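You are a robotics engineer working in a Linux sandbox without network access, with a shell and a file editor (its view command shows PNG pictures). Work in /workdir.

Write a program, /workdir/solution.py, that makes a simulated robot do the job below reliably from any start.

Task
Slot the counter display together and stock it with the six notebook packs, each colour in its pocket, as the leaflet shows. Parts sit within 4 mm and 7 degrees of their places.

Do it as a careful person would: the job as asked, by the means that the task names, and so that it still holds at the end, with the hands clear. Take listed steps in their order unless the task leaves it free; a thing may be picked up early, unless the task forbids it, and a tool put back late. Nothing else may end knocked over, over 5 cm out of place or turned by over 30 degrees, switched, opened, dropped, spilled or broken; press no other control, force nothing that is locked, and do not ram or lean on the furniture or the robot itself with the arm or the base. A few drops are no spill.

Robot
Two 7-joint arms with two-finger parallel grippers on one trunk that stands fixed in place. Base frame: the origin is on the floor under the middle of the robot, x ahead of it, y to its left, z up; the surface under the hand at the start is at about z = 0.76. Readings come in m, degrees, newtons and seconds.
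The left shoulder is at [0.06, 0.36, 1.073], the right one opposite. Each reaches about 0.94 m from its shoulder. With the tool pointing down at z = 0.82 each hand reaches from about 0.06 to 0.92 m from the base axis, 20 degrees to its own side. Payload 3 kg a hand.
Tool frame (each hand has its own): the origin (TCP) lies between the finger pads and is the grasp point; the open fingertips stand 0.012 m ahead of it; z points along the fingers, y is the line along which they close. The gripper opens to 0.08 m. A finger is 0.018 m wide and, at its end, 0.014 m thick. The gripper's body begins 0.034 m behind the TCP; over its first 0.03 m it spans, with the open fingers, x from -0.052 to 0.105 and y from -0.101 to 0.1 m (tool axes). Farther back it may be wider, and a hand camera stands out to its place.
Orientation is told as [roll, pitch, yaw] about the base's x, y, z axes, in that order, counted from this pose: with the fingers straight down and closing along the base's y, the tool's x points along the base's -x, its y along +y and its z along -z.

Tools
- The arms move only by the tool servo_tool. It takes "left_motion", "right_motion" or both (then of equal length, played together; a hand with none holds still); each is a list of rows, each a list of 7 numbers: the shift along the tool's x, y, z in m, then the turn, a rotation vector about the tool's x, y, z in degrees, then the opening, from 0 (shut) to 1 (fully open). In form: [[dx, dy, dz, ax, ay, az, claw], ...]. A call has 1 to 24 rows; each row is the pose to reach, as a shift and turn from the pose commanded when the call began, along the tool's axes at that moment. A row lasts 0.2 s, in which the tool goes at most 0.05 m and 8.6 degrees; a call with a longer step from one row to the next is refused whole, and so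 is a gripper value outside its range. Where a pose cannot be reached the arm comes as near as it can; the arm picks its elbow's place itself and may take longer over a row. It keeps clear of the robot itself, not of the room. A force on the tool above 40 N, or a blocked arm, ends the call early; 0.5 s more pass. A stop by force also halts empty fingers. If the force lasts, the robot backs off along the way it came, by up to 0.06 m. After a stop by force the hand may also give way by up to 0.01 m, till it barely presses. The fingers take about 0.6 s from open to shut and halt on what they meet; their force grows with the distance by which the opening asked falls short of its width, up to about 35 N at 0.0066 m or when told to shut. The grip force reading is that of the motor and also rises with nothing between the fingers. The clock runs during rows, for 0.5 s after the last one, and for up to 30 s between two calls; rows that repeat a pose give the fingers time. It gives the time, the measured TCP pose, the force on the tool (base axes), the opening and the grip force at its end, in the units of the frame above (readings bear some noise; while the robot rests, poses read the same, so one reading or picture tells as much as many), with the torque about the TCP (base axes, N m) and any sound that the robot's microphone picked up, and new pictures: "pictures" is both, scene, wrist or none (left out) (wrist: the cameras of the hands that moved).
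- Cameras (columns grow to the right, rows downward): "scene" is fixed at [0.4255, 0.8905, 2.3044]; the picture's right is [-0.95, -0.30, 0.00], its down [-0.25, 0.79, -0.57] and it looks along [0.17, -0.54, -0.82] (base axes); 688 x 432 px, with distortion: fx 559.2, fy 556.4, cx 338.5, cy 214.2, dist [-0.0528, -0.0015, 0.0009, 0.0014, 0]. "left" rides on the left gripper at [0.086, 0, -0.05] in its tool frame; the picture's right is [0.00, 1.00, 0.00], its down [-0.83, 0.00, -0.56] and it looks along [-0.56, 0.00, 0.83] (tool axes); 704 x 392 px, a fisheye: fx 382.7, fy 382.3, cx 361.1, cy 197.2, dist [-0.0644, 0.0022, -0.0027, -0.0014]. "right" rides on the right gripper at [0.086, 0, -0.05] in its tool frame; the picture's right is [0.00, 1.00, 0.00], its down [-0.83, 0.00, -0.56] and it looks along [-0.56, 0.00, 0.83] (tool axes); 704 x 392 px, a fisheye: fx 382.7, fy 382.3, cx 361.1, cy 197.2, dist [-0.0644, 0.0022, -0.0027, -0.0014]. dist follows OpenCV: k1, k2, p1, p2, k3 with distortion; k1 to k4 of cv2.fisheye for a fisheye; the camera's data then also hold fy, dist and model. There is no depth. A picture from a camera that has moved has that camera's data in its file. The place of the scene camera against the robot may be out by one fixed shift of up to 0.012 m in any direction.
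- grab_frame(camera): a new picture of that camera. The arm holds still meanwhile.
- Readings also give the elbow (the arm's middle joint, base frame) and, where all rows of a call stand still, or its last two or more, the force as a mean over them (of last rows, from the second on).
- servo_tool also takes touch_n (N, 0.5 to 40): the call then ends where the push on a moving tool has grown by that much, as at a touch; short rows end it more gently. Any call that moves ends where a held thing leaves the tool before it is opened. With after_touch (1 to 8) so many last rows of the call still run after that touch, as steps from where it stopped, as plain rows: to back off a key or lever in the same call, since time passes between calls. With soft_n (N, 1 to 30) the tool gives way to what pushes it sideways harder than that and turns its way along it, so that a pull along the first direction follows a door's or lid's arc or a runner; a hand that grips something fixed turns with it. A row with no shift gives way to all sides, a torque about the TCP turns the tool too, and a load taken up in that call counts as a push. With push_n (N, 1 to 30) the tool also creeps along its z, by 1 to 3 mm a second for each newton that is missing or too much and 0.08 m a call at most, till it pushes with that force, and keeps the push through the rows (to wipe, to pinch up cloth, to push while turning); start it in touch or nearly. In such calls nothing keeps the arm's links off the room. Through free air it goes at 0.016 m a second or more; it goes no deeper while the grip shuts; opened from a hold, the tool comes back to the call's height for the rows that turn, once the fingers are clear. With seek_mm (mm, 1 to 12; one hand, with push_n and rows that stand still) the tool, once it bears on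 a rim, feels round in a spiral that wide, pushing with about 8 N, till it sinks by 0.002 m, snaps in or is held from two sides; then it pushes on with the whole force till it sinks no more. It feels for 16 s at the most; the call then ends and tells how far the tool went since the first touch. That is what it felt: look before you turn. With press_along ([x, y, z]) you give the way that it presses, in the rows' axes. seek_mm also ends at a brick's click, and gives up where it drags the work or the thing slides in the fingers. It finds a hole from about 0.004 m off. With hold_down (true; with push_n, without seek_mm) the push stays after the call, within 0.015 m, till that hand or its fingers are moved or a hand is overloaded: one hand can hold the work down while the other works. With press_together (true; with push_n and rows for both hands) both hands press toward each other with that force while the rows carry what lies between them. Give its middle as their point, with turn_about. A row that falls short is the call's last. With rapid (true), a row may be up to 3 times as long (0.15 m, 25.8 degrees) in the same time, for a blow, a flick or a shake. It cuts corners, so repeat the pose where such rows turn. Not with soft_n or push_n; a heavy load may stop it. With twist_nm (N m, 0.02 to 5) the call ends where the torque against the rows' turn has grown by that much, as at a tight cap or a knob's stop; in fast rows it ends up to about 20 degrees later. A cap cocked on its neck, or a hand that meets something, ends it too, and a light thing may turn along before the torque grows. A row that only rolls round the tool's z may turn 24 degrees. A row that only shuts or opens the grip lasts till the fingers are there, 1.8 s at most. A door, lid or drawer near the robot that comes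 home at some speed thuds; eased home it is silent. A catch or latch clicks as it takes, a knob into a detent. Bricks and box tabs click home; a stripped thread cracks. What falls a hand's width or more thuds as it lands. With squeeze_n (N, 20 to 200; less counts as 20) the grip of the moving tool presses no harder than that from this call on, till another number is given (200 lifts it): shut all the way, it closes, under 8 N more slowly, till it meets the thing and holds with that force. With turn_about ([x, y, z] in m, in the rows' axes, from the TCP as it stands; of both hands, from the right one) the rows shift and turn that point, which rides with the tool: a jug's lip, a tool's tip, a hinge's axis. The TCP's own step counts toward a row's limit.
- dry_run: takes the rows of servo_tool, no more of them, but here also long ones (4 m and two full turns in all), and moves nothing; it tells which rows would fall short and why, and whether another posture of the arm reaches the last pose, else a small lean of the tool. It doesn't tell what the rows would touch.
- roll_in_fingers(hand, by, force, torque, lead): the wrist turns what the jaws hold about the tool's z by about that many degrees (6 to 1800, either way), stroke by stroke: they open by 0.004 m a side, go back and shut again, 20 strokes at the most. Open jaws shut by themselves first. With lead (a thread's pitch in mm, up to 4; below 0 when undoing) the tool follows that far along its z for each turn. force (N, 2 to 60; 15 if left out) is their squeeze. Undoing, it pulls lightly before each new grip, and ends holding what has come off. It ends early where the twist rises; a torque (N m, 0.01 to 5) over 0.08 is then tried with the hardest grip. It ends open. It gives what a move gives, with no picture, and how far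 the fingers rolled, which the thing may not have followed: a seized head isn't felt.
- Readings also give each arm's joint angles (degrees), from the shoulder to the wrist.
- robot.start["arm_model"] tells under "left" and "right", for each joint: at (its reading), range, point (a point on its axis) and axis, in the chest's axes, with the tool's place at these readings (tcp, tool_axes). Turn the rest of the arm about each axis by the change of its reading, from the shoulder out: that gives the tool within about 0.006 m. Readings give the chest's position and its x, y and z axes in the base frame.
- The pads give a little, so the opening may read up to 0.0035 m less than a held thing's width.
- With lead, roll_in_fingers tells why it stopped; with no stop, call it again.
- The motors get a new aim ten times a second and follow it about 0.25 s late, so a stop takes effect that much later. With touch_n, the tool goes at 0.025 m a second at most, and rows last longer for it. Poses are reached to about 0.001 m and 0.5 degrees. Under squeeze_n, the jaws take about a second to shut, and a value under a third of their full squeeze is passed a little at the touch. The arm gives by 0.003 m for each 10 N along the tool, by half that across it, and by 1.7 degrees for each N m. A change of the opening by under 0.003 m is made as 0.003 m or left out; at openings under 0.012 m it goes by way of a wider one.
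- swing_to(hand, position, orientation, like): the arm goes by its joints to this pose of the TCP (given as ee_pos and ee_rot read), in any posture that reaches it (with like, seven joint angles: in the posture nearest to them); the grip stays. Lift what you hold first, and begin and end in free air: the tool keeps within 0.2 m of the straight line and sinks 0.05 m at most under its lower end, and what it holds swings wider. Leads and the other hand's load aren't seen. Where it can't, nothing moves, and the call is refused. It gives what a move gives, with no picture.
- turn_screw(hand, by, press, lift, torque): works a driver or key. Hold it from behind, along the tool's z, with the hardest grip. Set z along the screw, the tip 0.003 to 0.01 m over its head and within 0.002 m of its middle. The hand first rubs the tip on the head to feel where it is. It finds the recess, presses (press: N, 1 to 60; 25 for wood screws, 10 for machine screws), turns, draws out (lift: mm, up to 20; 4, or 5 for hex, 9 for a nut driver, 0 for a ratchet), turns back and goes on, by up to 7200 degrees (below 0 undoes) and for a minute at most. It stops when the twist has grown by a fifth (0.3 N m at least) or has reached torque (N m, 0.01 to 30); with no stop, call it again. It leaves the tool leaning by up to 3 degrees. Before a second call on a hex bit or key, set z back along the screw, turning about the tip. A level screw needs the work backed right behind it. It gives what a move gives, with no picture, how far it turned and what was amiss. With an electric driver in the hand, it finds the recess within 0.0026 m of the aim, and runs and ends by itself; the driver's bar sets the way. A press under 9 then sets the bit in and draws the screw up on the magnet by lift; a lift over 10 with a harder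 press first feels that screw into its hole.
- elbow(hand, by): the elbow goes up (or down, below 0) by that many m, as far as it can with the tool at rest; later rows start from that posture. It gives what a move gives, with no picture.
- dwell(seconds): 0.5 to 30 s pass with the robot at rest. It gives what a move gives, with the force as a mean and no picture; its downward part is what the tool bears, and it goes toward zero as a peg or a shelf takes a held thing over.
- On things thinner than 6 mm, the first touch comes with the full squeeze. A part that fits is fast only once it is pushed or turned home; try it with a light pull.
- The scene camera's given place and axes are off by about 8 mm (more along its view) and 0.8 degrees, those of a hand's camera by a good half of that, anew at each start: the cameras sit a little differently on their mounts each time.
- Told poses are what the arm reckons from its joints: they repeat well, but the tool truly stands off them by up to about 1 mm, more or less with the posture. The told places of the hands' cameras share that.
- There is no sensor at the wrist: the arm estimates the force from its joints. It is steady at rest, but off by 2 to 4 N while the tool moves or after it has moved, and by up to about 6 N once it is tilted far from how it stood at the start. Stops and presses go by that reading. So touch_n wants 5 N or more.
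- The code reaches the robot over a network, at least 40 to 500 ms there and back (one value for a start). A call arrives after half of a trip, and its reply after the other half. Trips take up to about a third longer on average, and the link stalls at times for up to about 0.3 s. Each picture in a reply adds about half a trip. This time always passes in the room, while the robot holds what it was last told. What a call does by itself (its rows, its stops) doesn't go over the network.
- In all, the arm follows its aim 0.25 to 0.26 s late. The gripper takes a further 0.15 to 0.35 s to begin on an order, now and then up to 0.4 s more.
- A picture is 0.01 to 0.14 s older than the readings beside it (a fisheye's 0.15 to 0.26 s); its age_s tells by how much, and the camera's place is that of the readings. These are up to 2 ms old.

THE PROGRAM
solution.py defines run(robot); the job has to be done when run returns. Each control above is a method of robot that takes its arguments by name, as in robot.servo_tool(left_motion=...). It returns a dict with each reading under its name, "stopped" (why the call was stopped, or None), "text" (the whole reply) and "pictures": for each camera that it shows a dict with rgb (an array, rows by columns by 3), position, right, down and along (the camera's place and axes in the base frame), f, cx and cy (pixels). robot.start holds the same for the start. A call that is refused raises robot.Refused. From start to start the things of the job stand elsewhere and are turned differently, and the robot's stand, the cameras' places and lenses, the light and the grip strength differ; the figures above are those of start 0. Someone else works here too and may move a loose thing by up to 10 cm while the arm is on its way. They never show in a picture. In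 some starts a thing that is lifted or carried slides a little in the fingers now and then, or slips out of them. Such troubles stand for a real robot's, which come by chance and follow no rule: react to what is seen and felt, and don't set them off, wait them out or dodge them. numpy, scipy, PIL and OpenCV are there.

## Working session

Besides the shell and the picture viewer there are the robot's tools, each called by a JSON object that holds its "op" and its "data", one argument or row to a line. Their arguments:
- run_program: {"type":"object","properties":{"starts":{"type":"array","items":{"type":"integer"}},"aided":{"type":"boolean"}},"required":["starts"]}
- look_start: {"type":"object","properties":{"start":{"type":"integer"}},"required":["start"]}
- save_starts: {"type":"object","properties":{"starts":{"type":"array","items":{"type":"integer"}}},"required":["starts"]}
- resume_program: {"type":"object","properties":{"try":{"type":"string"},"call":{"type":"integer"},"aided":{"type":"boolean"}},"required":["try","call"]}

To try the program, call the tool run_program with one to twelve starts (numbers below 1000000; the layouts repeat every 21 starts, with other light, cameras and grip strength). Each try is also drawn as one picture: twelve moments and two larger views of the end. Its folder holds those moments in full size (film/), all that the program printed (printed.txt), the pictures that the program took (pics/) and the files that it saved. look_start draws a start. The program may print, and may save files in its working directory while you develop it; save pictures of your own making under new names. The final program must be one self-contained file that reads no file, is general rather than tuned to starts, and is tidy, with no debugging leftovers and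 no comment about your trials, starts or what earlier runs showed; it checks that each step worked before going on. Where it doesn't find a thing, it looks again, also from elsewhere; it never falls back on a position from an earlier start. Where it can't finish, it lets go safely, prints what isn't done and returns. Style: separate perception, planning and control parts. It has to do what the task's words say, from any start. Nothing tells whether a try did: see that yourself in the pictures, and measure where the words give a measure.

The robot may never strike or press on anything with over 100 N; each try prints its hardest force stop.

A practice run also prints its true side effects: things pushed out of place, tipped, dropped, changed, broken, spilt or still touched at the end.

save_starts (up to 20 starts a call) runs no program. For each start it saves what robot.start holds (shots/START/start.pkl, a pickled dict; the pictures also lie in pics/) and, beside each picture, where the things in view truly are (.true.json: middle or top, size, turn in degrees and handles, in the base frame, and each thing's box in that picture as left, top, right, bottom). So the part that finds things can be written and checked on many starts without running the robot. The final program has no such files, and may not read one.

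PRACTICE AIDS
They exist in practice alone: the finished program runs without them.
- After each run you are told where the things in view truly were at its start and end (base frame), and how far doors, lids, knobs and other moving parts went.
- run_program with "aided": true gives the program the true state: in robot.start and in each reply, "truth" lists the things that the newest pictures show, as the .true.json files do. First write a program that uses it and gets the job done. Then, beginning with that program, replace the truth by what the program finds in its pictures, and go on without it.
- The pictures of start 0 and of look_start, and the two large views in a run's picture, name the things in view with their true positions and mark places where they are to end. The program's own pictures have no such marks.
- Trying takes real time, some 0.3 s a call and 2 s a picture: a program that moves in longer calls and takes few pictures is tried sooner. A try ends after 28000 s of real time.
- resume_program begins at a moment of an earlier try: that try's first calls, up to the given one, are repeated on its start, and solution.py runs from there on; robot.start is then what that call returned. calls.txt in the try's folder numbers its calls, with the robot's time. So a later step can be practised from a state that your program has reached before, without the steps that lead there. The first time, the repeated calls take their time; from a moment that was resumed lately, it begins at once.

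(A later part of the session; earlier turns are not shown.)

```bash
cd /workdir && cat src/bb_search.py
```

```text
# ---- A part that has fallen may lie in any pose. Straight edges that the known things do not
# explain are matched between views, and the part's own edges are laid along them.

FALLEN_FIT = 0.62


class Sketch:
    """The unexplained straight edges of a view, as a pinhole camera in its place would draw them."""

    FOCUS, SIZE, COARSE = 380.0, np.array([920, 480]), 4

    def __init__(self, view, scene, colours):
        self.pose, self.eye = view.pose, view.pose[:3, 3]
        rays = self.rays(np.moveaxis(np.mgrid[:self.SIZE[0], :self.SIZE[1]], 0, -1).swapaxes(0, 1))
        pixels = view.project_local(rays).astype(np.float32)
        image, colour = (cv2.remap(source, pixels[..., 0], pixels[..., 1], cv2.INTER_LINEAR, borderMode=cv2.BORDER_REPLICATE)
                         for source in (view.image, np.max([view.colour_map(name) for name in colours], axis=0)))
        self.colour = cv2.dilate(colour, np.ones((7, 7)))
        coarse = np.s_[self.COARSE // 2::self.COARSE, self.COARSE // 2::self.COARSE]
        self.depth = self.depth_of(rays[coarse], [*scene, TABLE], 0.0)
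        self.depth[~view.shows(pixels[coarse]) | (self.depth_of(rays[coarse], view.hands, 0.003) < 1)] = 0
        self.depth = np.where(self.depth > 0, cv2.dilate(self.depth, np.ones((3, 3))), 0)
        self.depth[[0, -1]], self.depth[:, [0, -1]] = 0, 0
        known = self.draw(np.concatenate([np.zeros((0, 2, 2)), *(
            self.strokes(outline) for outline in outlines([view], scene, scene, 2000))]), 0.9)
        known = np.array([cv2.dilate(layer, np.ones((5, 5))) for layer in known])
        segments = self.detect(image)
        points = segments[:, :1] + np.linspace(0.05, 0.95, 10)[:, None] * np.diff(segments, axis=1)
        fresh = ~self.look_up(known, points, self.bins_of(segments)[:, None]).astype(bool) & (self.depth_at(points) > 0)
        self.segments = segments[fresh.mean(1) > 0.35]
        edges = np.array([spread_out(layer, 2.5) for layer in self.draw(self.segments, 0.75)])
        self.edges = np.array([cv2.subtract(layer, cv2.subtract(cv2.blur(layer, (41, 41)), 45)) for layer in edges])

    def rays(self, pixels):
        flat = (pixels - self.SIZE / 2) / self.FOCUS
        return np.concatenate([flat, np.ones_like(flat[..., :1])], -1).astype(np.float32)

    def pixels(self, local):
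        return local[..., :2] * (np.float32(self.FOCUS) / np.maximum(local[..., 2:], 0.01)) + np.float32(self.SIZE / 2)

    def depth_of(self, rays, bodies, margin):
        ends = apply(self.pose, rays.reshape(-1, 3))
        shares = np.min([free_share(self.eye, ends, body, margin) for body in bodies], axis=0)
        return shares.reshape(rays.shape[:2]).astype(np.float32)

    def look_up(self, image, pixels, *layer):
        at = np.clip(pixels + 0.5, 0, np.array(image.shape[:-3:-1], np.float32) - 1).astype(np.int32)
        return image[(*layer, at[..., 1], at[..., 0])]

    def depth_at(self, pixels):
        return self.look_up(self.depth, pixels / self.COARSE - 0.5)

    def strokes(self, outline):
        """An outline's points as short segments."""
        half = outline.directions @ outline.body.pose[:3, :3].T * Shape.SPACING / 2
        return self.pixels(apply(inverse(self.pose), np.stack([outline.points - half, outline.points + half], 1)))

    @staticmethod
    def bins_of(segments):
        return direction_bins((segments[:, 1] - segments[:, 0])[:, ::-1] * (1, -1))

    def draw(self, segments, spread):
        """Edge maps that show the segments, each in the layers near to its direction."""
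        along = segments[:, 1] - segments[:, 0]
        turns = np.arctan2(-along[:, 0], along[:, 1]) * View.BINS / np.pi
        layers = np.zeros((View.BINS, *self.SIZE[::-1]), np.uint8)
        for index, layer in enumerate(layers):
            chosen = segments[np.abs(wrap(turns - index, View.BINS)) < spread]
            cv2.polylines(layer, list(np.rint(chosen).astype(np.int32)), False, 255)
        return layers

    @staticmethod
    def detect(image):
        """The straight edges of brightness and of colour, the longest first."""
        red, green, blue = cv2.split(image)
        detector = cv2.createLineSegmentDetector(cv2.LSD_REFINE_STD, 0.8, 0.6, 0.8)
        found = [detector.detect(np.clip(channel, 0, 255).astype(np.uint8))[0]
                 for channel in ((red + green + blue) / 3 - 70, 128 + (red - blue) / 2, 128 + (red - green) / 2)]
        segments = np.concatenate([np.zeros((0, 1, 4)), *(part for part in found if part is not None)]).reshape(-1, 2, 2)
        lengths = np.linalg.norm(segments[:, 1] - segments[:, 0], axis=1)
        return segments[np.argsort(-lengths)[:np.sum(lengths > 11)]]

    def evidence(self, local, directions):
        """For points on edges, in the camera's frame: how well each is drawn, and whether it is in sight."""
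        pixels = self.pixels(local)
        normals = local[..., (1, 2)] * directions[..., (2, 0)] - local[..., (2, 0)] * directions[..., (1, 2)]
        drawn = self.look_up(self.edges, pixels, direction_bins(normals)) * np.float32(1 / 255)
        return drawn, (local[..., 2] > 0.05) & (local[..., 2] < self.depth_at(pixels) + 0.006)

    def score(self, edges, poses):
        """For each pose of a shape, how well its edge points are drawn, less the wrong colour beside them."""
        to_camera = (inverse(self.pose) @ poses).astype(np.float32)
        turns, shifts, edges = to_camera[:, :3, :3], to_camera[:, None, :3, 3], edges.astype(np.float32)
        eyes = -(shifts @ turns)[:, 0]
        first, second = (eyes @ edges[:, k].T > (edges[:, k] * edges[:, 0]).sum(1) for k in (2, 4))
        turns = turns.transpose(0, 2, 1)
        drawn, seen = self.evidence(edges[:, 0] @ turns + shifts, edges[:, 1] @ turns)
        inside = edges[:, 0] + edges[:, 3] * np.minimum(0.5, 0.01 / np.linalg.norm(edges[:, 3], axis=1))[:, None]
        wrong = 1 - self.look_up(self.colour, self.pixels(inside @ turns + shifts)) * np.float32(1 / 255)
        return (seen * ((first | second) * (drawn - 0.25) - 0.6 * first * wrong)).mean(1)


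def edges_in_space(sketches, near, most):
    """The straight edges that several sketches agree on, each as its two ends, the clearest first."""
    planes = []
    for sketch in sketches:
        rays = sketch.rays(sketch.segments[:250]) @ sketch.pose[:3, :3].T
        planes.append((sketch.eye, rays, unit(np.cross(rays[:, 0], rays[:, 1]))))
    lines = []
    for (eye_a, rays_a, normals_a), (eye_b, rays_b, normals_b) in itertools.combinations(planes, 2):
        a, b = np.nonzero(np.abs(normals_a @ normals_b.T) < np.cos(np.radians(8)))
        ends = [eye + rays * ((normals @ (other - eye))[:, None, None] / (rays @ normals[..., None] + 1e-12))
                for eye, other, rays, normals in ((eye_a, eye_b, rays_a[a], normals_b[b]),
                                                  (eye_b, eye_a, rays_b[b], normals_a[a]))]
        along = unit(np.cross(normals_a[a], normals_b[b]))
        spans = np.sort([(end @ along[..., None])[..., 0] for end in ends], axis=2)
        shared = np.stack([spans[..., 0].max(0), spans[..., 1].min(0)], 1)
        ends = ends[0][:, :1] + (shared - (ends[0][:, 0] * along).sum(1, keepdims=True))[..., None] * along[:, None]
        length = shared[:, 1] - shared[:, 0]
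        inside = (np.linalg.norm((ends - near)[..., :2], axis=2) < 0.4) & (np.abs(ends[..., 2] - TABLE_Z - 0.165) < 0.17)
        lines.append(ends[inside.all(1) & (length > 0.015) & (length > 0.25 * np.ptp(spans, axis=(0, 2)))])
    lines = np.concatenate(lines)
    points = lines[:, :1] + np.linspace(0.05, 0.95, 8)[:, None] * np.diff(lines, axis=1)
    votes = 0
    for sketch in sketches:
        drawn, seen = sketch.evidence(apply(inverse(sketch.pose), points), np.diff(lines, axis=1) @ sketch.pose[:3, :3])
        votes = votes + ((drawn - 0.25) * seen).mean(1)
    lines = lines[np.argsort(-np.maximum(votes - 0.8, 0) * np.sqrt(np.linalg.norm(lines[:, 1] - lines[:, 0], axis=1)))]
    return distinct_lines(lines, most)


def distinct_lines(lines, most):
    """The first of the lines, leaving out those that run along an earlier one."""
    chosen = []
    while len(lines) and len(chosen) < most:
        chosen.append(lines[0])
        off = np.linalg.norm(np.cross(lines - lines[0, 0], unit(lines[0, 1] - lines[0, 0])), axis=2)
        lines = lines[off.max(1) > 0.0045]
    return chosen


def line_frame(line):
    """A frame in the middle of a line, with its x along it; and the line's length."""
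    start, end = line
    frame = pose((start + end) / 2)
    frame[:3, :3] = Rotation.align_vectors([unit(end - start)], [EX])[0].as_matrix()
    return frame, np.linalg.norm(end - start)


def poses_along(shape, line):
    """The poses in which one of the shape's long edges runs along the line, clear of the table."""
    frame, length = line_frame(line)
    own = np.array(sorted(shape.lines, key=lambda ends: -np.linalg.norm(ends[1] - ends[0])))
    corners, poses = np.c_[shape.corners, np.ones(len(shape.corners))], [np.zeros((0, 4, 4))]
    for edge, own_length in map(line_frame, distinct_lines(own, 8)):
        if own_length > max(length - 0.03, 0.04):
            radius = np.linalg.norm(apply(inverse(edge), shape.corners)[:, 1:], axis=1).max()
            slack = abs(own_length - length) / 2 + 0.004
            slides, rolls = np.meshgrid(np.linspace(-slack, slack, int(slack / 0.004) + 2),
                                        np.linspace(0, 360, int(radius / 0.0013) + 4, endpoint=False))
            steps = step_pose(np.c_[slides.ravel(), np.zeros((slides.size, 2)), rolls.ravel(), np.zeros((slides.size, 2))])
            poses += [frame @ steps @ pose(yaw=yaw) @ inverse(edge) for yaw in (0, 180)]
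    poses = np.concatenate(poses)
    return poses[(poses[:, 2] @ corners.T).min(1) > TABLE_Z - 0.006]


def distinct_poses(shape, poses, scores, most):
    """The best poses, leaving out those that are close to a better one."""
    poses, chosen = poses[np.argsort(-scores)], []
    corners = np.c_[shape.corners, np.ones(len(shape.corners))].T
    while len(poses) and len(chosen) < most:
        chosen.append(poses[0])
        poses = poses[np.abs((poses - poses[0]) @ corners).max((1, 2)) > 0.008]
    return chosen


def likely_poses(sketches, shape, near, most):
    """The poses of the shape that the sketches bear out best."""
    def scores(poses, points):
        edges = shape.edges[np.linspace(0, len(shape.edges) - 1, points).astype(int)]
        return np.concatenate([sum(sketch.score(edges, poses[i:i + 2000]) for sketch in sketches)
                               for i in range(0, len(poses), 2000)])

    def polish(place):
        middle, sway = pose(shape.middle), np.r_[[0.003] * 3, np.degrees(0.006 / np.hypot(*shape.size[[[1, 2, 0], [2, 0, 1]]]))]
        for scale in (1.5, 1, 0.7, 0.4):
            steps = np.vstack([np.zeros(6), scale * sway * random.normal(size=(100, 6)) * (random.random((100, 6)) < 0.5)])
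            poses = place @ middle @ step_pose(steps) @ inverse(middle)
            place = poses[scores(poses, 90).argmax()]
        return place

    random, found = np.random.default_rng(0), []
    for line in edges_in_space(sketches, near, 16):
        poses = poses_along(shape, line)
        if len(poses):
            best = poses[np.argsort(-scores(poses, 28))[:150]]
            found += distinct_poses(shape, best, scores(best, 120), 2)
    for count in (12, most):
        if found:
            poses = np.array([place @ turn for place in found for turn in half_turns(shape)])
            found = [polish(place) for place in distinct_poses(shape, poses, scores(poses, 150), 2 * count)]
            found = distinct_poses(shape, np.array(found), scores(np.array(found), 200), count)
    return found


def colours_of(part):
    if part.kind == "pack":
        return "white", part.name.split()[0]
    return (part.colour, "red") if part.kind in PRINTED else (part.colour,)


def print_shown(views, part, scene):
    """How much redder the part is where its front bears red words than on the rest of its faces."""
    levels = []
    for view in views:
        front = apply(inverse(part.pose), view.pose[:3, 3])[1] < 0
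        face = [[x, (-1 if front else 1) * 0.0021, z * part.shape.size[2]]
                for x in np.linspace(-0.1, 0.1, 40) for z in np.linspace(0.4, 0.65, 6)]
        points = apply(part.pose, face)
        seen = in_sight(view, points, scene, part)
        words = front & (np.array(face)[seen, 0] > PRINTED[part.kind])
        levels.extend(np.where(words, 1, -1) * view.read(view.colour_map("red"), view.project(points[seen])))
    return np.sum(levels) / (len(levels) + 20)


def right_way_round(views, part, scene, last):
    """Of the poses in which the part has the same outline, the one that its print and its last
    pose speak for. A riser has no top or front of its own."""
    place, merits = part.pose, []
    options = [place @ turn for turn in same_outline(part.shape)]
    for part.pose in options:
        along = 2 if part.kind == "post" else 0
        merit = part.pose[:3, along] @ last[:3, along] + (4 if "riser" in part.kind else 0.1) * part.pose[2, 2]
        merits.append(merit + (30 * print_shown(views, part, scene) if part.kind in PRINTED else 0))
    return options[int(np.argmax(merits))]


def find_fallen(views, part, scene, guesses):
    """Looks for a part in any pose, near the first of the guesses. Tells whether it was found."""
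    sketches, fits = [Sketch(view, scene, colours_of(part)) for view in views], []
    middle, body = pose(part.shape.middle), [Body(part.kind, np.eye(4))]
    for part.pose in [*guesses[1:], *likely_poses(sketches, part.shape, apply(guesses[0], part.shape.middle), 8)]:
        refine(views, [part], scene, [Freedom([part], [0.004] * 3 + [4] * 3, part.pose @ middle)], (5, 3, 2))
        drawn = sum(sketch.score(part.shape.edges, part.pose[None])[0] for sketch in sketches) / len(views)
        room, fit = clearance(body, part.pose, [*scene, TABLE])[0], support(views, [part], scene)
        fits.append((fit + drawn - 50 * max(0, abs(room) - 0.0025), part.pose))
    merit, part.pose = max(fits, key=lambda result: result[0], default=(0, guesses[0]))
    if merit < FALLEN_FIT:
        part.pose = guesses[0]
        return False
    part.pose = right_way_round(views, part, scene, guesses[0])
    return True
```

```bash
cd /workdir && cat src/c_planning.py
```

```text
# ======================================================================================
# PLANNING
# ======================================================================================

DOWN = np.diag([-1.0, 1.0, -1.0, 1.0])          # the tool with its fingers straight down
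SIDE = {"left": 1, "right": -1}
OTHER = {"left": "right", "right": "left"}
SHOULDER = {hand: np.array([0.06, 0.36 * SIDE[hand], 1.073]) for hand in HANDS}
UPPER_ARM, FOREARM, FOREARM_KINK, WRIST_OFFSET, WRIST_TO_TCP = 0.3266, 0.3928, 12.0, 0.088, 0.207
LONGEST_STRETCH, SHORTEST_STRETCH, FARTHEST_ACROSS = 0.711, 0.24, 0.28
TWIST_MIDDLE, TWIST_SPAN = -45.0, 157.0         # of the last joint
LEAST_BEND, MOST_BEND = 20.0, 135.0             # between forearm and tool
STEEPEST = 67.0                                 # the tool's tilt near to things
STAND_OFF = 0.065                               # of a hand that looks at what it is about to grip
HANDS_APART, WRISTS_APART = 0.025, 0.2
CAMERA_IN_TOOL, CAMERA_DIP = np.array([0.086, 0, -0.05]), 56.0


def tool_pose(position, yaw=0.0, pitch=0.0):
    return pose(position, yaw, pitch) @ DOWN


def backed_off(tool, distance):
    return tool @ pose((0, 0, -distance))


def dot(first, second):
    return (first * second).sum(-1, keepdims=True)


def tilt_of(tools):
    """How far the fingers point away from straight down."""
    return np.degrees(np.arccos(np.clip(-tools[..., 2, 2], -1, 1)))


class Wrist:
    """How an arm with its elbow up holds the tool, or each of several tools."""

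    def __init__(self, hand, tools):
        axis = tools[..., :3, 2]
        forearm = flange = tools[..., :3, 3] - WRIST_TO_TCP * axis - SHOULDER[hand]
        for _ in range(2):
            out = unit(forearm - dot(forearm, axis) * axis)
            centre = flange - WRIST_OFFSET * out
            length = np.sqrt(dot(centre, centre))
            cosine = (length ** 2 + FOREARM ** 2 - UPPER_ARM ** 2) / (2 * length * FOREARM)
            droop = np.arccos(np.clip(cosine, -1, 1)) + np.radians(FOREARM_KINK)
            under = unit(centre * centre[..., 2:] / length ** 2 - EZ)
            forearm = centre / length * np.cos(droop) + under * np.sin(droop)
        twist = np.degrees(np.arctan2(-dot(out, tools[..., :3, 1]), -dot(out, tools[..., :3, 0])))[..., 0]
        self.stretch, self.twist = length[..., 0], wrap(SIDE[hand] * twist - TWIST_MIDDLE)
        self.bend = np.degrees(np.arccos(np.clip(dot(forearm, axis)[..., 0], -1, 1)))
        self.forearm = np.zeros(tools.shape)
        self.forearm[..., :3, :] = np.stack([np.cross(np.cross(axis, out), forearm), np.cross(axis, out), forearm,
                                             centre + SHOULDER[hand]], -1)
        self.forearm[..., 3, 3] = 1


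def reaches(hand, tools):
    wrist = Wrist(hand, tools)
    return ((SHORTEST_STRETCH <= wrist.stretch) & (wrist.stretch <= LONGEST_STRETCH) & (np.abs(wrist.twist) <= TWIST_SPAN)
            & (LEAST_BEND <= wrist.bend) & (wrist.bend <= MOST_BEND) & (-SIDE[hand] * tools[..., 1, 3] <= FARTHEST_ACROSS))


def within_reach(hand, tool):
    """The pose, drawn toward the shoulder as far as the arm's length demands."""
    for _ in range(6):
        excess = Wrist(hand, tool).stretch - LONGEST_STRETCH
        if excess <= 0:
            break
        tool = pose(unit((SHOULDER[hand] - tool[:3, 3]) * (1, 1, 0)) * (excess + 0.0003)) @ tool
    return tool


def leg(hand, start, end, step=0.04, turn=7.5):
    """Poses along a straight line, with the tool turning the way round that the wrist can go."""
    def coordinates(tool):
        tilt = unit(np.cross(-EZ, tool[:3, 2])) * tilt_of(tool)
        out = tool[:3, 3] - SHOULDER[hand]
        middle = np.degrees(np.arctan2(out[1], out[0])) + TWIST_MIDDLE * SIDE[hand]
        yaw = yaw_of(step_pose([0, 0, 0, *-tilt]) @ tool @ DOWN)
        return np.r_[tool[:3, 3], tilt[:2], middle + wrap(yaw - middle)]

    first, change = coordinates(start), coordinates(end) - coordinates(start)
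    if gap_between(start, end)[1] < 10:
        change[5] = wrap(change[5])
    count = int(max(np.linalg.norm(change[:3]) / step, np.linalg.norm(change[3:]) / turn)) + 1
    return [step_pose([*values[:5], 0]) @ pose(yaw=values[5]) @ DOWN
            for values in (first + change * (i + 1) / count for i in range(count))]


def box_gaps(first, second, poses):
    """For each pose of the first boxes in the frame of the second, a lower bound of their
    distance, from the axes that may separate them. Boxes come as (lows, highs)."""
    turns = poses[:, :3, :3]
    own, eye = turns.transpose(0, 2, 1), np.broadcast_to(np.eye(3), turns.shape)
    mixed = np.cross(eye[:, :, None], own[:, None] + (1e-7, 2e-7, 3e-7)).reshape(-1, 9, 3)
    axes = np.concatenate([eye, own, unit(mixed)], axis=1)
    middles = (first[0] + first[1]) / 2 @ own + poses[:, None, :3, 3]
    at_first = axes @ middles.transpose(0, 2, 1)
    half_first = np.abs(axes @ turns) @ (first[1] - first[0]).T / 2
    at_second, half_second = axes @ (second[0] + second[1]).T / 2, np.abs(axes) @ (second[1] - second[0]).T / 2
    gaps = np.abs(at_first[..., None] - at_second[:, :, None]) - half_first[..., None] - half_second[:, :, None]
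    return gaps.max(1).min((1, 2))


def clearance(movers, poses, scene, most=0.06):
    """For each pose, the room between the scene and the bodies that ride in that pose's frame."""
    poses = np.reshape(poses, (-1, 4, 4))
    room = np.full(len(poses), most)
    for mover, body in itertools.product(movers, scene):
        relative = inverse(body.pose) @ poses @ mover.pose
        middles = relative[:, :3, :3] @ mover.shape.middle + relative[:, :3, 3]
        outside = np.maximum(np.abs(middles - body.shape.middle) - body.shape.size / 2, 0)
        near = np.linalg.norm(outside, axis=1) - np.linalg.norm(mover.shape.size) / 2 < room
        if near.any():
            gaps = box_gaps((mover.shape.lows, mover.shape.highs), (body.shape.lows, body.shape.highs),
                            relative[near])
            room[near] = np.minimum(room[near], gaps)
    return room


def hand_movers(opening, load=None, grip=None):
    """The bodies that ride with a tool: the hand, and what it holds."""
    movers = hand_bodies(np.eye(4), opening)
    return movers + [Body(load.kind, inverse(grip))] if load else movers


def route(hand, start, goal, movers, scene):
    """Up, across and down, at the lowest height that leaves enough room. Returns the poses and that room."""
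    floor, scene = max(start[2, 3], goal[2, 3]), [*scene, TABLE]
    at_start, at_goal = clearance(movers, [start, goal], scene)
    wanted, best = min(0.04, 0.9 * at_goal), None
    for height in np.arange(floor, max(1.33, floor + 0.01), 0.02):
        corners = [start, *(within_reach(hand, raised(end, height - end[2, 3])) for end in (start, goal)), goal]
        pairs = list(zip(corners, corners[1:]))
        up, across, down = (clearance(movers, leg(hand, *pair, 0.012, 4), scene).min() for pair in pairs)
        up -= min(at_start, 0)
        room = min(across, wanted) + 3 * min(up, down, 0)
        if best is None or room > best[0] + 0.002:
            best = room, min(across, up, down), pairs
        if room >= wanted or across >= wanted and up < 0:
            break
    _, room, pairs = best
    path = [tool for pair in pairs if max(gap_between(*pair)) > 1e-4 for tool in leg(hand, *pair)]
    return [within_reach(hand, tool) for tool in path[:-1]] + [goal], room


def way_out(part, tool, movers, scene):
    """The shift that lifts a gripped part from among the things round it."""
    axes = [axis * np.sign(axis[2]) for axis in part.pose[:3, :3].T]
    ways = [way for way in (*axes, EZ, -tool[:3, 2]) if way[2] > 0.5]

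    def room_along(start, way):
        path = [pose(way * lift) @ start for lift in np.arange(0.006, 0.12, 0.008)]
        return np.minimum(clearance(movers, path, scene), 0.001).mean()

    way = max(ways, key=lambda way: room_along(tool, way) + 0.0005 * way[2])
    lifts = np.arange(0.035, 0.13, 0.015)
    return way * next((lift for lift in lifts if room_along(pose(way * lift) @ tool, EZ) > 0), lifts[-1])


def lift_for(movers, tool, scene, room):
    """How far the tool has to be raised till its bodies have that much room."""
    lifts = np.arange(0, 0.3, 0.001)
    enough = clearance(movers, [raised(tool, lift) for lift in lifts], scene, room + 0.001) >= room
    return lifts[np.argmax(enough)]


class Grasp:
    """A way to take a part: the hand, the tool's pose in the part's frame, the width between
    the fingers and how far they reach down the part's sides."""

    def __init__(self, hand, grip, width, depth, cost):
        self.hand, self.grip, self.width, self.depth, self.cost = hand, grip, width, depth, cost

    @property
    def gape(self):
        """How far the fingers open round the part."""
        return min(FULL_OPENING, self.width + (0.006 if self.width == PACK_THICKNESS else 0.011))

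    def changed(self, **values):
        grasp = copy.copy(self)
        vars(grasp).update(values)
        return grasp


def both_ways(*values):
    return sorted({sign * value for value in values for sign in (-1, 1)})


# The plain grips on an upright part: places along its top edge, depths of the fingertips under
# that edge, and turns of the tool about its closing line. Deep grips bear a part that slides a little.
PLAIN_GRIPS = {
    "panel": ((NOTCH_AT[-1],), (0.04, 0.032, 0.024), (0,)),
    **dict.fromkeys([*BOARD_HEIGHT, "header"],
                    (both_ways(0, 0.035, 0.05, 0.058, 0.068), (0.04, 0.032, 0.024, 0.018, 0.013), (0,))),
    "low riser": (both_ways(0, 0.015, 0.03), (0.024, 0.013), both_ways(0, 20)),
    "tall riser": (both_ways(0, 0.015, 0.03), (0.04, 0.026, 0.013), both_ways(0, 20)),
    "pack": (both_ways(0, 0.012, 0.024, 0.034), (0.036, 0.027, 0.0175), both_ways(0, 15, 30)),
    "post": ((0,), (0.04, 0.024), both_ways(*range(0, 70, 6))),
}


def grasps_along(shape, frame, width, alongs, depths, pitches):
    """The grasps over one side of a part. The frame's z points out of that side, its y is the closing line."""
    found = []
    for along, depth, pitch, yaw in itertools.product(alongs, depths, pitches, (0, 180)):
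        grip = frame @ tool_pose((along, 0, FINGER_TIP - depth)) @ pose(pitch=pitch, yaw=yaw)
        sight = inverse(grip) @ pose(shape.middle)
        poor_view = sight[0, 3] > 0.002
        lever = np.linalg.norm(np.cross(grip[:3, 3] - shape.middle, frame[:3, 2]))
        found.append(Grasp(None, grip, width, depth, 20 * lever - 100 * depth + abs(pitch) / 20 + 2 * poor_view))
    rooms = clearance(hand_movers(found[0].gape), [grasp.grip for grasp in found], [Body("part", np.eye(4), shape)])
    return [grasp.changed(hand=hand) for grasp, room in zip(found, rooms) if room > 0.0003 for hand in HANDS]


@functools.cache
def plain_grasps(kind):
    shape = SHAPES[kind]
    return grasps_along(shape, pose(shape.size * EZ), PACK_THICKNESS if kind == "pack" else shape.size[1], *PLAIN_GRIPS[kind])


def pinches(kind):
    """The blocks of a part that fit between the fingers, each with the axis along which they close."""
    shape = SHAPES[kind]
    low, high = shape.lows.min(0), shape.highs.max(0)
    if kind == "pack":
        return [(shape.lows[1] * (1, 1, 0), shape.highs[1], 1)]
    found = [(low, high, axis) for axis in range(3) if shape.size[axis] < FULL_OPENING - 0.004]
    return found + [(shape.lows[0], shape.highs[2], 2)] * (kind == "panel")


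def side_frames(low, high, closing):
    """The four sides of a block round its closing line: each one's frame, its length, and the depth under it."""
    size, axes = high - low, np.eye(3)
    for out in (sign * axes[axis] for axis in range(3) if axis != closing for sign in (1, -1)):
        frame = pose((low + high + out * size) / 2)
        frame[:3, :3] = np.transpose([np.cross(axes[closing], out), axes[closing], out])
        yield frame, np.abs(frame[:3, 0]) @ size, np.abs(out) @ size


@functools.cache
def all_grasps(kind):
    """The grasps for a part that lies in any pose."""
    shape, found = SHAPES[kind], []
    for low, high, closing in pinches(kind):
        for frame, length, room in side_frames(low, high, closing):
            span = max(0.0, length / 2 - 0.012)
            alongs = np.linspace(-span, span, 1 + 2 * round(span / 0.024))
            depths = (0.002, 0.008) if room <= PLATE else [d for d in (0.012, 0.024, 0.038) if d < room + 0.011]
            pitches = both_ways(0, 15, 30) if room <= PLATE else both_ways(0, 20, 40, 60)
            found += grasps_along(shape, frame, round((high - low)[closing], 4), alongs, depths, pitches)
    on_part = [np.any(np.all((shape.lows - 0.003 < point) & (point < shape.highs + 0.003), axis=1))
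               for point in (apply(grasp.grip, (0, 0, FINGER_TIP - min(grasp.depth / 2, 0.009))) for grasp in found)]
    found = list(itertools.compress(found, on_part))
    if kind == "pack":
        for frame, _, room in side_frames(shape.lows[0], shape.highs[0], 2):
            if room < 0.05:
                found += grasps_along(shape, frame, shape.highs[0, 2], both_ways(0.055), (0.02, 0.012), (0,))
    return plain_grasps(kind) + [grasp.changed(cost=grasp.cost + 1.5 + 3 * (abs(grasp.grip[2, 1]) > 0.5)) for grasp in found]


def hold_for(part, grasp):
    """The opening to ask for and the hardest squeeze: the risers are light cartons."""
    if "riser" in part.kind:
        return grasp.width - 0.004, 20
    return 0.0, 24 if grasp.width == PACK_THICKNESS else 200


def turns_of(part):
    """The turns that a part may have in its place."""
    return same_outline(part.shape) if "riser" in part.kind else [np.eye(4)]


def in_reach(options, place):
    """The grasps with which their hands can hold the part there, and a little above."""
    found = []
    for hand in HANDS:
        own = [grasp for grasp in options if grasp.hand == hand]
        tools = place @ np.reshape([grasp.grip for grasp in own], (-1, 4, 4))
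        able = reaches(hand, tools) & reaches(hand, raised(tools, 0.035)) & (tilt_of(tools) <= STEEPEST)
        strain = 3 * np.maximum(Wrist(hand, tools).stretch - 0.5, 0) + np.maximum(tilt_of(tools) - 30, 0) / 15
        found += [own[i].changed(cost=own[i].cost + strain[i]) for i in np.flatnonzero(able)]
    return found


def with_room(options, place, scene, backs=(0,), least=0.0015):
    """The grasps whose hands have room there, and on the last stretch of their way in; the best first."""
    for back in backs:
        found = []
        for gape in {grasp.gape for grasp in options}:
            own = [grasp for grasp in options if grasp.gape == gape]
            tools = backed_off(place @ np.array([grasp.grip for grasp in own]), back)
            rooms = clearance(hand_movers(gape if back < STAND_OFF else FULL_OPENING), tools, scene, least + 0.006)
            found += [grasp.changed(cost=grasp.cost + (back == 0) * 200 * (least + 0.006 - room))
                      for grasp, room in zip(own, rooms) if room >= least]
        options = found
    return sorted(options, key=lambda grasp: grasp.cost)


def usable(options, place, scene, backs=(0,), least=0.0015):
    """The grasps for which hand and forearm have reach and room with the part at that place."""
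    found, arm = [], [Body("forearm", np.eye(4), FOREARM_END)]
    options = with_room(in_reach(options, place), place, [*scene, TABLE], backs, least)
    for hand in HANDS:
        own = [grasp for grasp in options if grasp.hand == hand]
        if own:
            forearms = Wrist(hand, place @ np.array([grasp.grip for grasp in own])).forearm
            found += itertools.compress(own, clearance(arm, forearms, [*scene, TABLE], 0.01) >= 0.005)
    return sorted(found, key=lambda grasp: grasp.cost)


def ways_to_take(part, options, scene, least=0.0015):
    """The grasps with which the part can be taken where it is; those that have snagged come last."""
    def snags(grasp):
        return sum(np.abs(grasp.grip - grip).max() < 0.4 and gap_between(grasp.grip, grip)[0] < 0.02 for grip in part.snags)

    options = [grasp.changed(cost=grasp.cost + 2.5 * snags(grasp)) for grasp in options] if part.snags else options
    return usable(options, part.pose, [body for body in scene if body is not part], (0, 0.015, 0.03, STAND_OFF), least)


class Goal:
    """Where a part is to go: its pose there, the things round it, and from how high it may be let go."""

    def __init__(self, part, place, scene, drop=0.0):
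        self.places, self.scene, self.drop = [place @ turn for turn in turns_of(part)], scene, drop

    def ways(self, options, least=0.0015):
        """The grasps that suit the goal, each with the pose that it gives the part; the best first."""
        found = [(grasp, place) for place in self.places
                 for grasp in usable(options, raised(place, self.drop), self.scene, least=least)]
        return sorted(found, key=lambda way: way[0].cost)


def plan_grasp(part, scene, goal=None, least=0.0015):
    """The best plain grasp that has reach and room both where the part is and at its goal."""
    options = ways_to_take(part, plain_grasps(part.kind), scene, least)
    if goal is not None:
        options = [grasp for grasp, _ in goal.ways(options)]
    return options[0] if options else None


def cost_of(grasp):
    return np.inf if grasp is None else grasp.cost


def plan_pick(part, scene, goal):
    """A grasp for a part in any pose: one that suits the goal, or else one from which the other
    hand can take it over."""
    grasp = plan_grasp(part, scene, goal)
    if grasp is not None and not part.snags:
        return grasp
    options = ways_to_take(part, all_grasps(part.kind), scene)
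    direct = next((grasp for grasp, _ in goal.ways(options)), None)
    takers = [grasp for grasp, _ in goal.ways(all_grasps(part.kind))] if options else []
    for giver in options[:40:2]:
        if giver.cost + 6 < cost_of(direct) and plan_meeting(part, giver, takers, [b for b in scene if b is not part]):
            return giver
    return direct


MEETINGS = np.array([pose((x, y, z), yaw, pitch, roll) for x in (0.45, 0.55, 0.68) for y in (0, 0.13, -0.13)
                     for z in (0.93, 1.02, 1.12) for yaw in both_ways(0, 30) for pitch in both_ways(0, 25)
                     for roll in both_ways(0, 20)])


def plan_meeting(part, giver, takers, scene):
    """Where one hand can offer the part so that the other gets one of the takers' grasps.
    Returns that grasp and the part's pose."""
    giving = [body for back in (0, 0.04) for body in hand_bodies(backed_off(giver.grip, back), giver.gape)]
    wrist = apply(giver.grip, (0, 0, -WRIST_TO_TCP))
    takers = [grasp for grasp in takers if grasp.hand != giver.hand
              and np.linalg.norm(apply(grasp.grip, (0, 0, -WRIST_TO_TCP)) - wrist) > WRISTS_APART]
    for taker in with_room(takers, np.eye(4), giving, (0, 0.035, STAND_OFF), HANDS_APART)[:8]:
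        grips = {grasp.hand: grasp.grip for grasp in (giver, taker)}
        across = unit(apply(grips["left"], (0, 0, -WRIST_TO_TCP)) - apply(grips["right"], (0, 0, -WRIST_TO_TCP)))
        up = -grips["left"][:3, 2] - grips["right"][:3, 2] + 0.05 * (grips["left"][:3, 0] + grips["right"][:3, 0])
        up = unit(up - (up @ across) * across)
        frame = pose((giver.grip + taker.grip)[:3, 3] / 2)
        frame[:3, :3] = np.transpose([np.cross(across, up), across, up])
        places = MEETINGS @ inverse(frame)
        able, strain = np.ones(len(places), bool), 3 * places[:, 2, 3] + 2 * np.abs(places[:, 1, 3])
        for hand, back in itertools.product(HANDS, (0, STAND_OFF)):
            tools = backed_off(places @ grips[hand], back)
            arm = Wrist(hand, tools)
            able &= reaches(hand, tools) & (tilt_of(tools) < 100)
            strain += (tilt_of(tools) / 70) ** 2 + ((arm.bend - 70) / 70) ** 2 + (arm.twist / TWIST_SPAN) ** 4
        movers = [Body(part.kind, np.eye(4)), *giving, *hand_bodies(backed_off(taker.grip, 0.03), FULL_OPENING)]
        places = places[able][np.argsort(strain[able])[:60]]
        places = places[clearance(movers, places, [*scene, TABLE]) >= 0.05]
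        if len(places):
            return taker, places[0]
    return None


def looking_pose(target, bearing, distance, dip=CAMERA_DIP, tilt=0.0):
    """The tool's pose whose camera sees the target from that far, along that bearing and dip."""
    tool = tool_pose((0, 0, 0), bearing, -tilt)
    ray = pose(yaw=bearing, pitch=dip)[:3, 0]
    return pose(target - distance * ray - apply(tool, CAMERA_IN_TOOL)) @ tool


def plan_lookout(hand, target, bearings, scene, keep_off=(), distances=(0.24, 0.28, 0.32, 0.36, 0.4, 0.45),
                 slants=((45, 0), (35, 12), (60, 0))):
    """Where an empty hand can stand to see the target: near to it, and along a liked bearing."""
    options = itertools.product(enumerate(bearings), enumerate(distances), enumerate(slants))
    movers = hand_movers(FULL_OPENING)
    for (_, bearing), (_, distance), (_, slant) in sorted(options, key=lambda o: sum(rank for rank, _ in o)):
        tool = looking_pose(target, bearing, distance, *slant)
        if (reaches(hand, tool) and tool[2, 3] > TABLE_Z + 0.06 and clearance(movers, tool, scene)[0] >= 0.03
                and clearance(movers, tool, keep_off, 0.08)[0] >= 0.07):
            return tool
    return None


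TABLE_FRONT = 0.39                              # no thing is set down nearer than this
SITE_X, SITE_YAW = 0.53, -90.0
SITE_SHIFT, SITE_TURN = 0.015, 6.0              # how near to the site is near enough


def plan_site(plinth, scene):
    """Where the display is to be built: facing the robot, in reach of both hands, clear of the racks."""
    sites = [pose((SITE_X, y, TABLE_Z), SITE_YAW) for y in np.arange(-0.12, 0.121, 0.01)]
    deep = Body("plinth", pose((0, 0.05, 0)), Shape().block(*plinth.shape.size[:2] + (0, 0.1), PLINTH_TOP))
    room = clearance([deep], sites, scene, 0.06)
    return sites[int(np.argmax(room - 0.2 * np.abs([site[1, 3] for site in sites])))]


def turn_to(place, goal):
    return wrap(yaw_of(goal) - yaw_of(place))


def swept_by(plinth, site):
    """The room that the plinth takes on its way to the site, and with the fingertips that turn it there."""
    shift, turn = site[:3, 3] - plinth.pose[:3, 3], turn_to(plinth.pose, site)
    wide = Shape().block(*plinth.shape.size[:2] + 0.04 * (abs(turn) > SITE_TURN), PLINTH_TOP)
    return ([Body("plinth", pose(shift * share) @ plinth.pose) for share in np.linspace(0, 1, 6)]
            + [Body("plinth", site @ pose(yaw=-turn * share), wide) for share in np.linspace(0, 1, 2 + int(abs(turn) / 12))])


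def free_run(hand, tools, scene):
    """The first of these poses, as far as the shut hand has reach and room."""
    tools = list(itertools.takewhile(lambda tool: reaches(hand, tool), tools))
    return tools and tools[:np.argmin(np.r_[clearance(hand_movers(0.0), tools, scene, 0.01) >= 0.008, False])]


def plan_drag(plinth, site, scene):
    """Fingertips on the plinth's leading rim draw it toward the site. Returns the hand and its poses."""
    shift = site[:3, 3] - plinth.pose[:3, 3]
    heading, rim = unit(shift @ plinth.pose[:3, :3]), plinth.shape.size[:2] / 2 - 0.017
    point = apply(plinth.pose, heading / np.max(np.abs(heading[:2]) / rim) + (PLINTH_TOP + FINGER_TIP) * EZ)
    runs = [(hand, free_run(hand, [tool_pose(point + shift * share, yaw * SIDE[hand])
                                   for share in np.linspace(0, 1, 20)], scene))
            for hand, yaw in itertools.product(HANDS, (-90, -45, -135, 0))]
    return max(((hand, run) for hand, run in runs if len(run) > 3), default=None,
               key=lambda option: len(option[1]) - Wrist(option[0], option[1][0]).stretch)


def plan_turn(plinth, site, scene):
    """Both hands take the plinth between their shut fingertips and turn it toward the site as far as
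    they can. Returns each hand's pose in the plinth's frame, and the plinth's poses."""
    turn, half, movers = turn_to(plinth.pose, site), plinth.shape.size / 2, hand_movers(0.0)
    shift = site[:3, 3] - plinth.pose[:3, 3]
    places = [pose(shift * min(1, share * abs(turn) / 30)) @ plinth.pose @ pose(yaw=turn * share)
              for share in np.linspace(0, 1, 2 + int(abs(turn) / 3))]

    def holds(hand, out):
        sideways = np.sign(turn) * np.cross(EZ, out)
        for share, yaw in itertools.product(both_ways(0, 0.5, 1), range(0, 360, 45)):
            lever = share * min(0.07, np.abs(sideways) @ half - 0.025)
            away = np.abs(out) @ half + np.abs(out @ pose(yaw=yaw)[:3, :3]) @ (0.009, 0.017, 0) + 0.007
            grip = tool_pose(out * away + sideways * lever + (0.014 + FINGER_TIP) * EZ, yaw)
            tools = itertools.takewhile(lambda tool: SIDE[hand] * (tool[1, 3] - plinth.pose[1, 3]) > 0.06,
                                        (place @ grip for place in places))
            run = free_run(hand, tools, scene)
            if len(run) >= min(4, len(places)):
                yield grip, lever, len(run), SIDE[hand] * run[len(run) // 2][1, 0]

    options = []
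    for out in (EX, EY, -EX, -EY):
        for pair in itertools.product(holds("left", out), holds("right", -out)):
            grips, levers, counts, cameras_out = zip(*pair)
            if 0 <= sum(levers) <= 0.08:
                options.append((min(counts) + sum(cameras_out) / 2 - 10 * abs(levers[0] - levers[1]), min(counts), grips))
    for _, count, (left, right) in sorted(options, key=lambda option: -option[0]):
        if clearance(movers, inverse(right) @ left, movers, 0.1)[0] >= 0.085:
            return {"left": left, "right": right}, places[:count]
    return None


def plan_nudge(riser, scene):
    """A riser that has no room for the hand round it is drawn along its length by a fingertip on
    its top, till it has. Returns the hand and its poses."""
    others, shape = [body for body in scene if body is not riser], [Body(riser.kind, np.eye(4))]
    top = apply(riser.pose, (0, 0, riser.shape.size[2] + FINGER_TIP))
    for distance in sorted(both_ways(*np.arange(0.02, 0.25, 0.02)), key=abs):
        shifts = [pose(riser.pose[:3, 0] * distance * share) for share in np.linspace(0.1, 1, 10)]
        moved = Body(riser.kind, shifts[-1] @ riser.pose)
        if (moved.middle[0] < TABLE_FRONT or clearance(shape, [s @ riser.pose for s in shifts], others).min() < 0.008
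                or plan_grasp(moved, others, least=0.008) is None):
            continue
        for hand, tilt, yaw in itertools.product(sorted(HANDS, key=lambda h: -SIDE[h] * top[1]), (0, 15), range(0, 360, 30)):
            tool = tool_pose(top, yaw, 0) @ pose(pitch=-tilt)
            path = [tool, *(shift @ tool for shift in shifts)]
            if all(reaches(hand, step) for step in path) and clearance(hand_movers(0), path, others).min() >= 0.008:
                return hand, path
    return None


def table_spots(near, span):
    """Places on the strip of table in front of the racks, the nearest first."""
    spots = [pose((x, y, TABLE_Z), yaw) for x in np.arange(TABLE_FRONT, 0.6, 0.025) for y in np.arange(*span, 0.025)
             for yaw in (0, 90) if (y > span[0] + 0.04 if yaw else x > TABLE_FRONT + 0.02)]
    return sorted(spots, key=lambda spot: np.linalg.norm(spot[:3, 3] - near))


STAND_PULL, STAND_TURN = 0.04, 20.0             # well short of putting it out of place


def plan_pull(rack, scene):
    """Where a rack is to be drawn so that its parts come within reach. The post stand, which
    stays there, is drawn only a little and turned to face the arm."""
    base = rack[0]
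    origin, yaw = base.pose[:3, 3], yaw_of(base.pose)
    if base.kind == "post stand":
        way = unit((SHOULDER["left" if origin[1] > 0 else "right"] - origin) * (1, 1, 0))
        turn = np.clip(wrap(np.degrees(np.arctan2(way[1], way[0])) + 90 - yaw, 180), -STAND_TURN, STAND_TURN)
        goals = [pose(origin + way * STAND_PULL * share, yaw + turn) for share in (1, 0.75, 0.5, 0.25, 0)]
    else:
        goals = [base.pose @ pose((0, -pull, 0)) for pull in np.arange(0.025, 0.2, 0.01)]
        goals = [goal for goal in goals if all_in_reach(rack, pose((0.008, 0, 0)) @ goal)]
    return next((goal for goal in goals if clearance([Body(base.kind, np.eye(4))], goal, scene)[0] >= 0.008), None)


def all_in_reach(rack, place):
    """Whether the rack's parts could be taken from straight above, were it at that place."""
    motion = place @ inverse(rack[0].pose)
    return all(in_reach([grasp for grasp in plain_grasps(part.kind) if tilt_of(grasp.grip) < 1], motion @ part.pose)
               for part in rack[1:])
```

```bash
cd /workdir && cat src/d_control.py
```

```text
# ======================================================================================
# CONTROL
# ======================================================================================

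GIVE = 0.0004                                   # of an arm, for each newton
PLAIN_POSTURE = [30, -30, 0, 140, 0, 65, 30]


class Trouble(Exception):
    """A step did not go as planned."""


class FellShort(Trouble):
    """A hand came only near to its goal."""


class Arms:
    """Moves the arms through poses of the base frame, and keeps their latest readings."""

    ROWS = 22

    def __init__(self, robot):
        self.robot, self.state = robot, robot.start
        self.aim = {hand: self.tool(hand) for hand in HANDS}
        self.claw = {hand: min(1.0, self.opening(hand) / FULL_OPENING) for hand in HANDS}

    def tool(self, hand):
        roll, pitch, yaw = self.state[f"{hand}_ee_rot"]
        return pose(self.state[f"{hand}_ee_pos"], yaw, pitch, roll) @ DOWN

    def opening(self, hand):
        return self.state[f"{hand}_gripper_width"]

    def force(self, hand):
        return np.array(self.state[f"{hand}_contact_force"])

    def holds(self, hand):
        """Whether something keeps the fingers wider apart than they were told."""
        return self.opening(hand) > self.claw[hand] * FULL_OPENING + 0.0018

    def picture(self, hand):
        return self.robot.grab_frame(camera=hand)["pictures"][hand]

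    def follow(self, paths, **options):
        """Takes each hand through its poses, one row each. Returns why it stopped early, if so."""
        for first in range(0, max(map(len, paths.values())), self.ROWS):
            pieces = {hand: path[first:first + self.ROWS] for hand, path in paths.items()}
            motions = {f"{hand}_motion": [[*pose_step(inverse(self.aim[hand]) @ tool).tolist(), self.claw[hand]]
                                          for tool in piece] for hand, piece in pieces.items()}
            self.state = self.robot.servo_tool(**motions, **options)
            for hand, piece in pieces.items():
                self.aim[hand] = self.tool(hand) if self.state["stopped"] else piece[-1]
            if self.state["stopped"]:
                return self.state["stopped"]
        return None

    def travel(self, hand, path):
        """A move through free air."""
        stopped = self.follow({hand: path})
        distance, angle = gap_between(self.tool(hand), path[-1])
        if not stopped and (distance > 0.002 or angle > 1):
            self.aim[hand] = self.tool(hand)
            stopped = self.follow({hand: leg(hand, self.aim[hand], path[-1]) + path[-1:]})
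            distance, angle = gap_between(self.tool(hand), path[-1])
        if stopped:
            raise Trouble(f"the {hand} hand was {stopped}")
        if distance > 0.008 or angle > 3:
            self.aim[hand] = self.tool(hand)
            raise FellShort(f"the {hand} hand fell short of its goal")
        self.aim[hand] = blend(self.aim[hand], self.tool(hand), 0.3)

    def straight(self, hand, goal, step=0.03):
        self.travel(hand, leg(hand, self.aim[hand], goal, step))

    def wound_up(self, hand):
        """Whether the elbow has wandered off to one side."""
        return not -80 < self.state[f"{hand}_joint angles"][2] < 25

    def unwind(self, hand, tool):
        """Takes up the plain posture for this pose; the hand may swing wide meanwhile."""
        turn = Rotation.from_matrix((tool @ DOWN)[:3, :3]).as_euler("xyz", degrees=True)
        self.state = self.robot.swing_to(hand=hand, position=tool[:3, 3].tolist(), orientation=turn.tolist(),
                                         like=PLAIN_POSTURE)
        self.aim[hand] = self.tool(hand) if self.state["stopped"] else tool

    def settle(self, hand, goal, point, tolerance=0.0003):
        """Goes to the pose, then trims it till a point of the tool's frame reads as in place."""
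        self.straight(hand, goal, 0.015)
        for _ in range(3):
            miss = apply(goal, point) - apply(self.tool(hand), point)
            if np.linalg.norm(miss) < tolerance:
                break
            self.follow({hand: [pose(0.8 * miss) @ self.aim[hand]] * 2})

    def probe(self, hand, shifts, newtons=8.0):
        """Moves through shifts from the present aim till the tool touches. Tells whether it did."""
        stopped = self.follow({hand: [pose(shift) @ self.aim[hand] for shift in shifts]}, touch_n=newtons)
        return stopped is not None

    def wiggle(self, hand, frame, width):
        """Presses down lightly while the tool sways along and about the axes of a level frame."""
        phases = np.linspace(0, 2 * np.pi, self.ROWS + 1)[1:]
        sways = [pose((0.5 * width * np.sin(3 * phase), width * np.sin(2 * phase), 0), 200 * width * np.sin(3 * phase))
                 for phase in phases]
        self.follow({hand: [frame @ sway @ inverse(frame) @ self.aim[hand] for sway in sways]},
                    push_n=7, press_along=(-self.aim[hand][2, :3]).tolist())
        self.aim[hand] = raised(self.tool(hand), -GIVE * max(0, self.force(hand)[2]))

    def carry_between(self, motions):
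        """Both hands press toward each other while they make these motions."""
        self.follow({hand: [motion @ self.aim[hand] for motion in motions] for hand in HANDS},
                    push_n=12, press_together=True)
        self.aim = {hand: self.tool(hand) for hand in HANDS}

    def set_opening(self, hand, width, squeeze=200):
        claw = float(np.clip(width / FULL_OPENING, 0, 1))
        if claw != self.claw[hand]:
            self.claw[hand] = claw
            self.follow({hand: [self.aim[hand]] * 2}, squeeze_n=squeeze)
```

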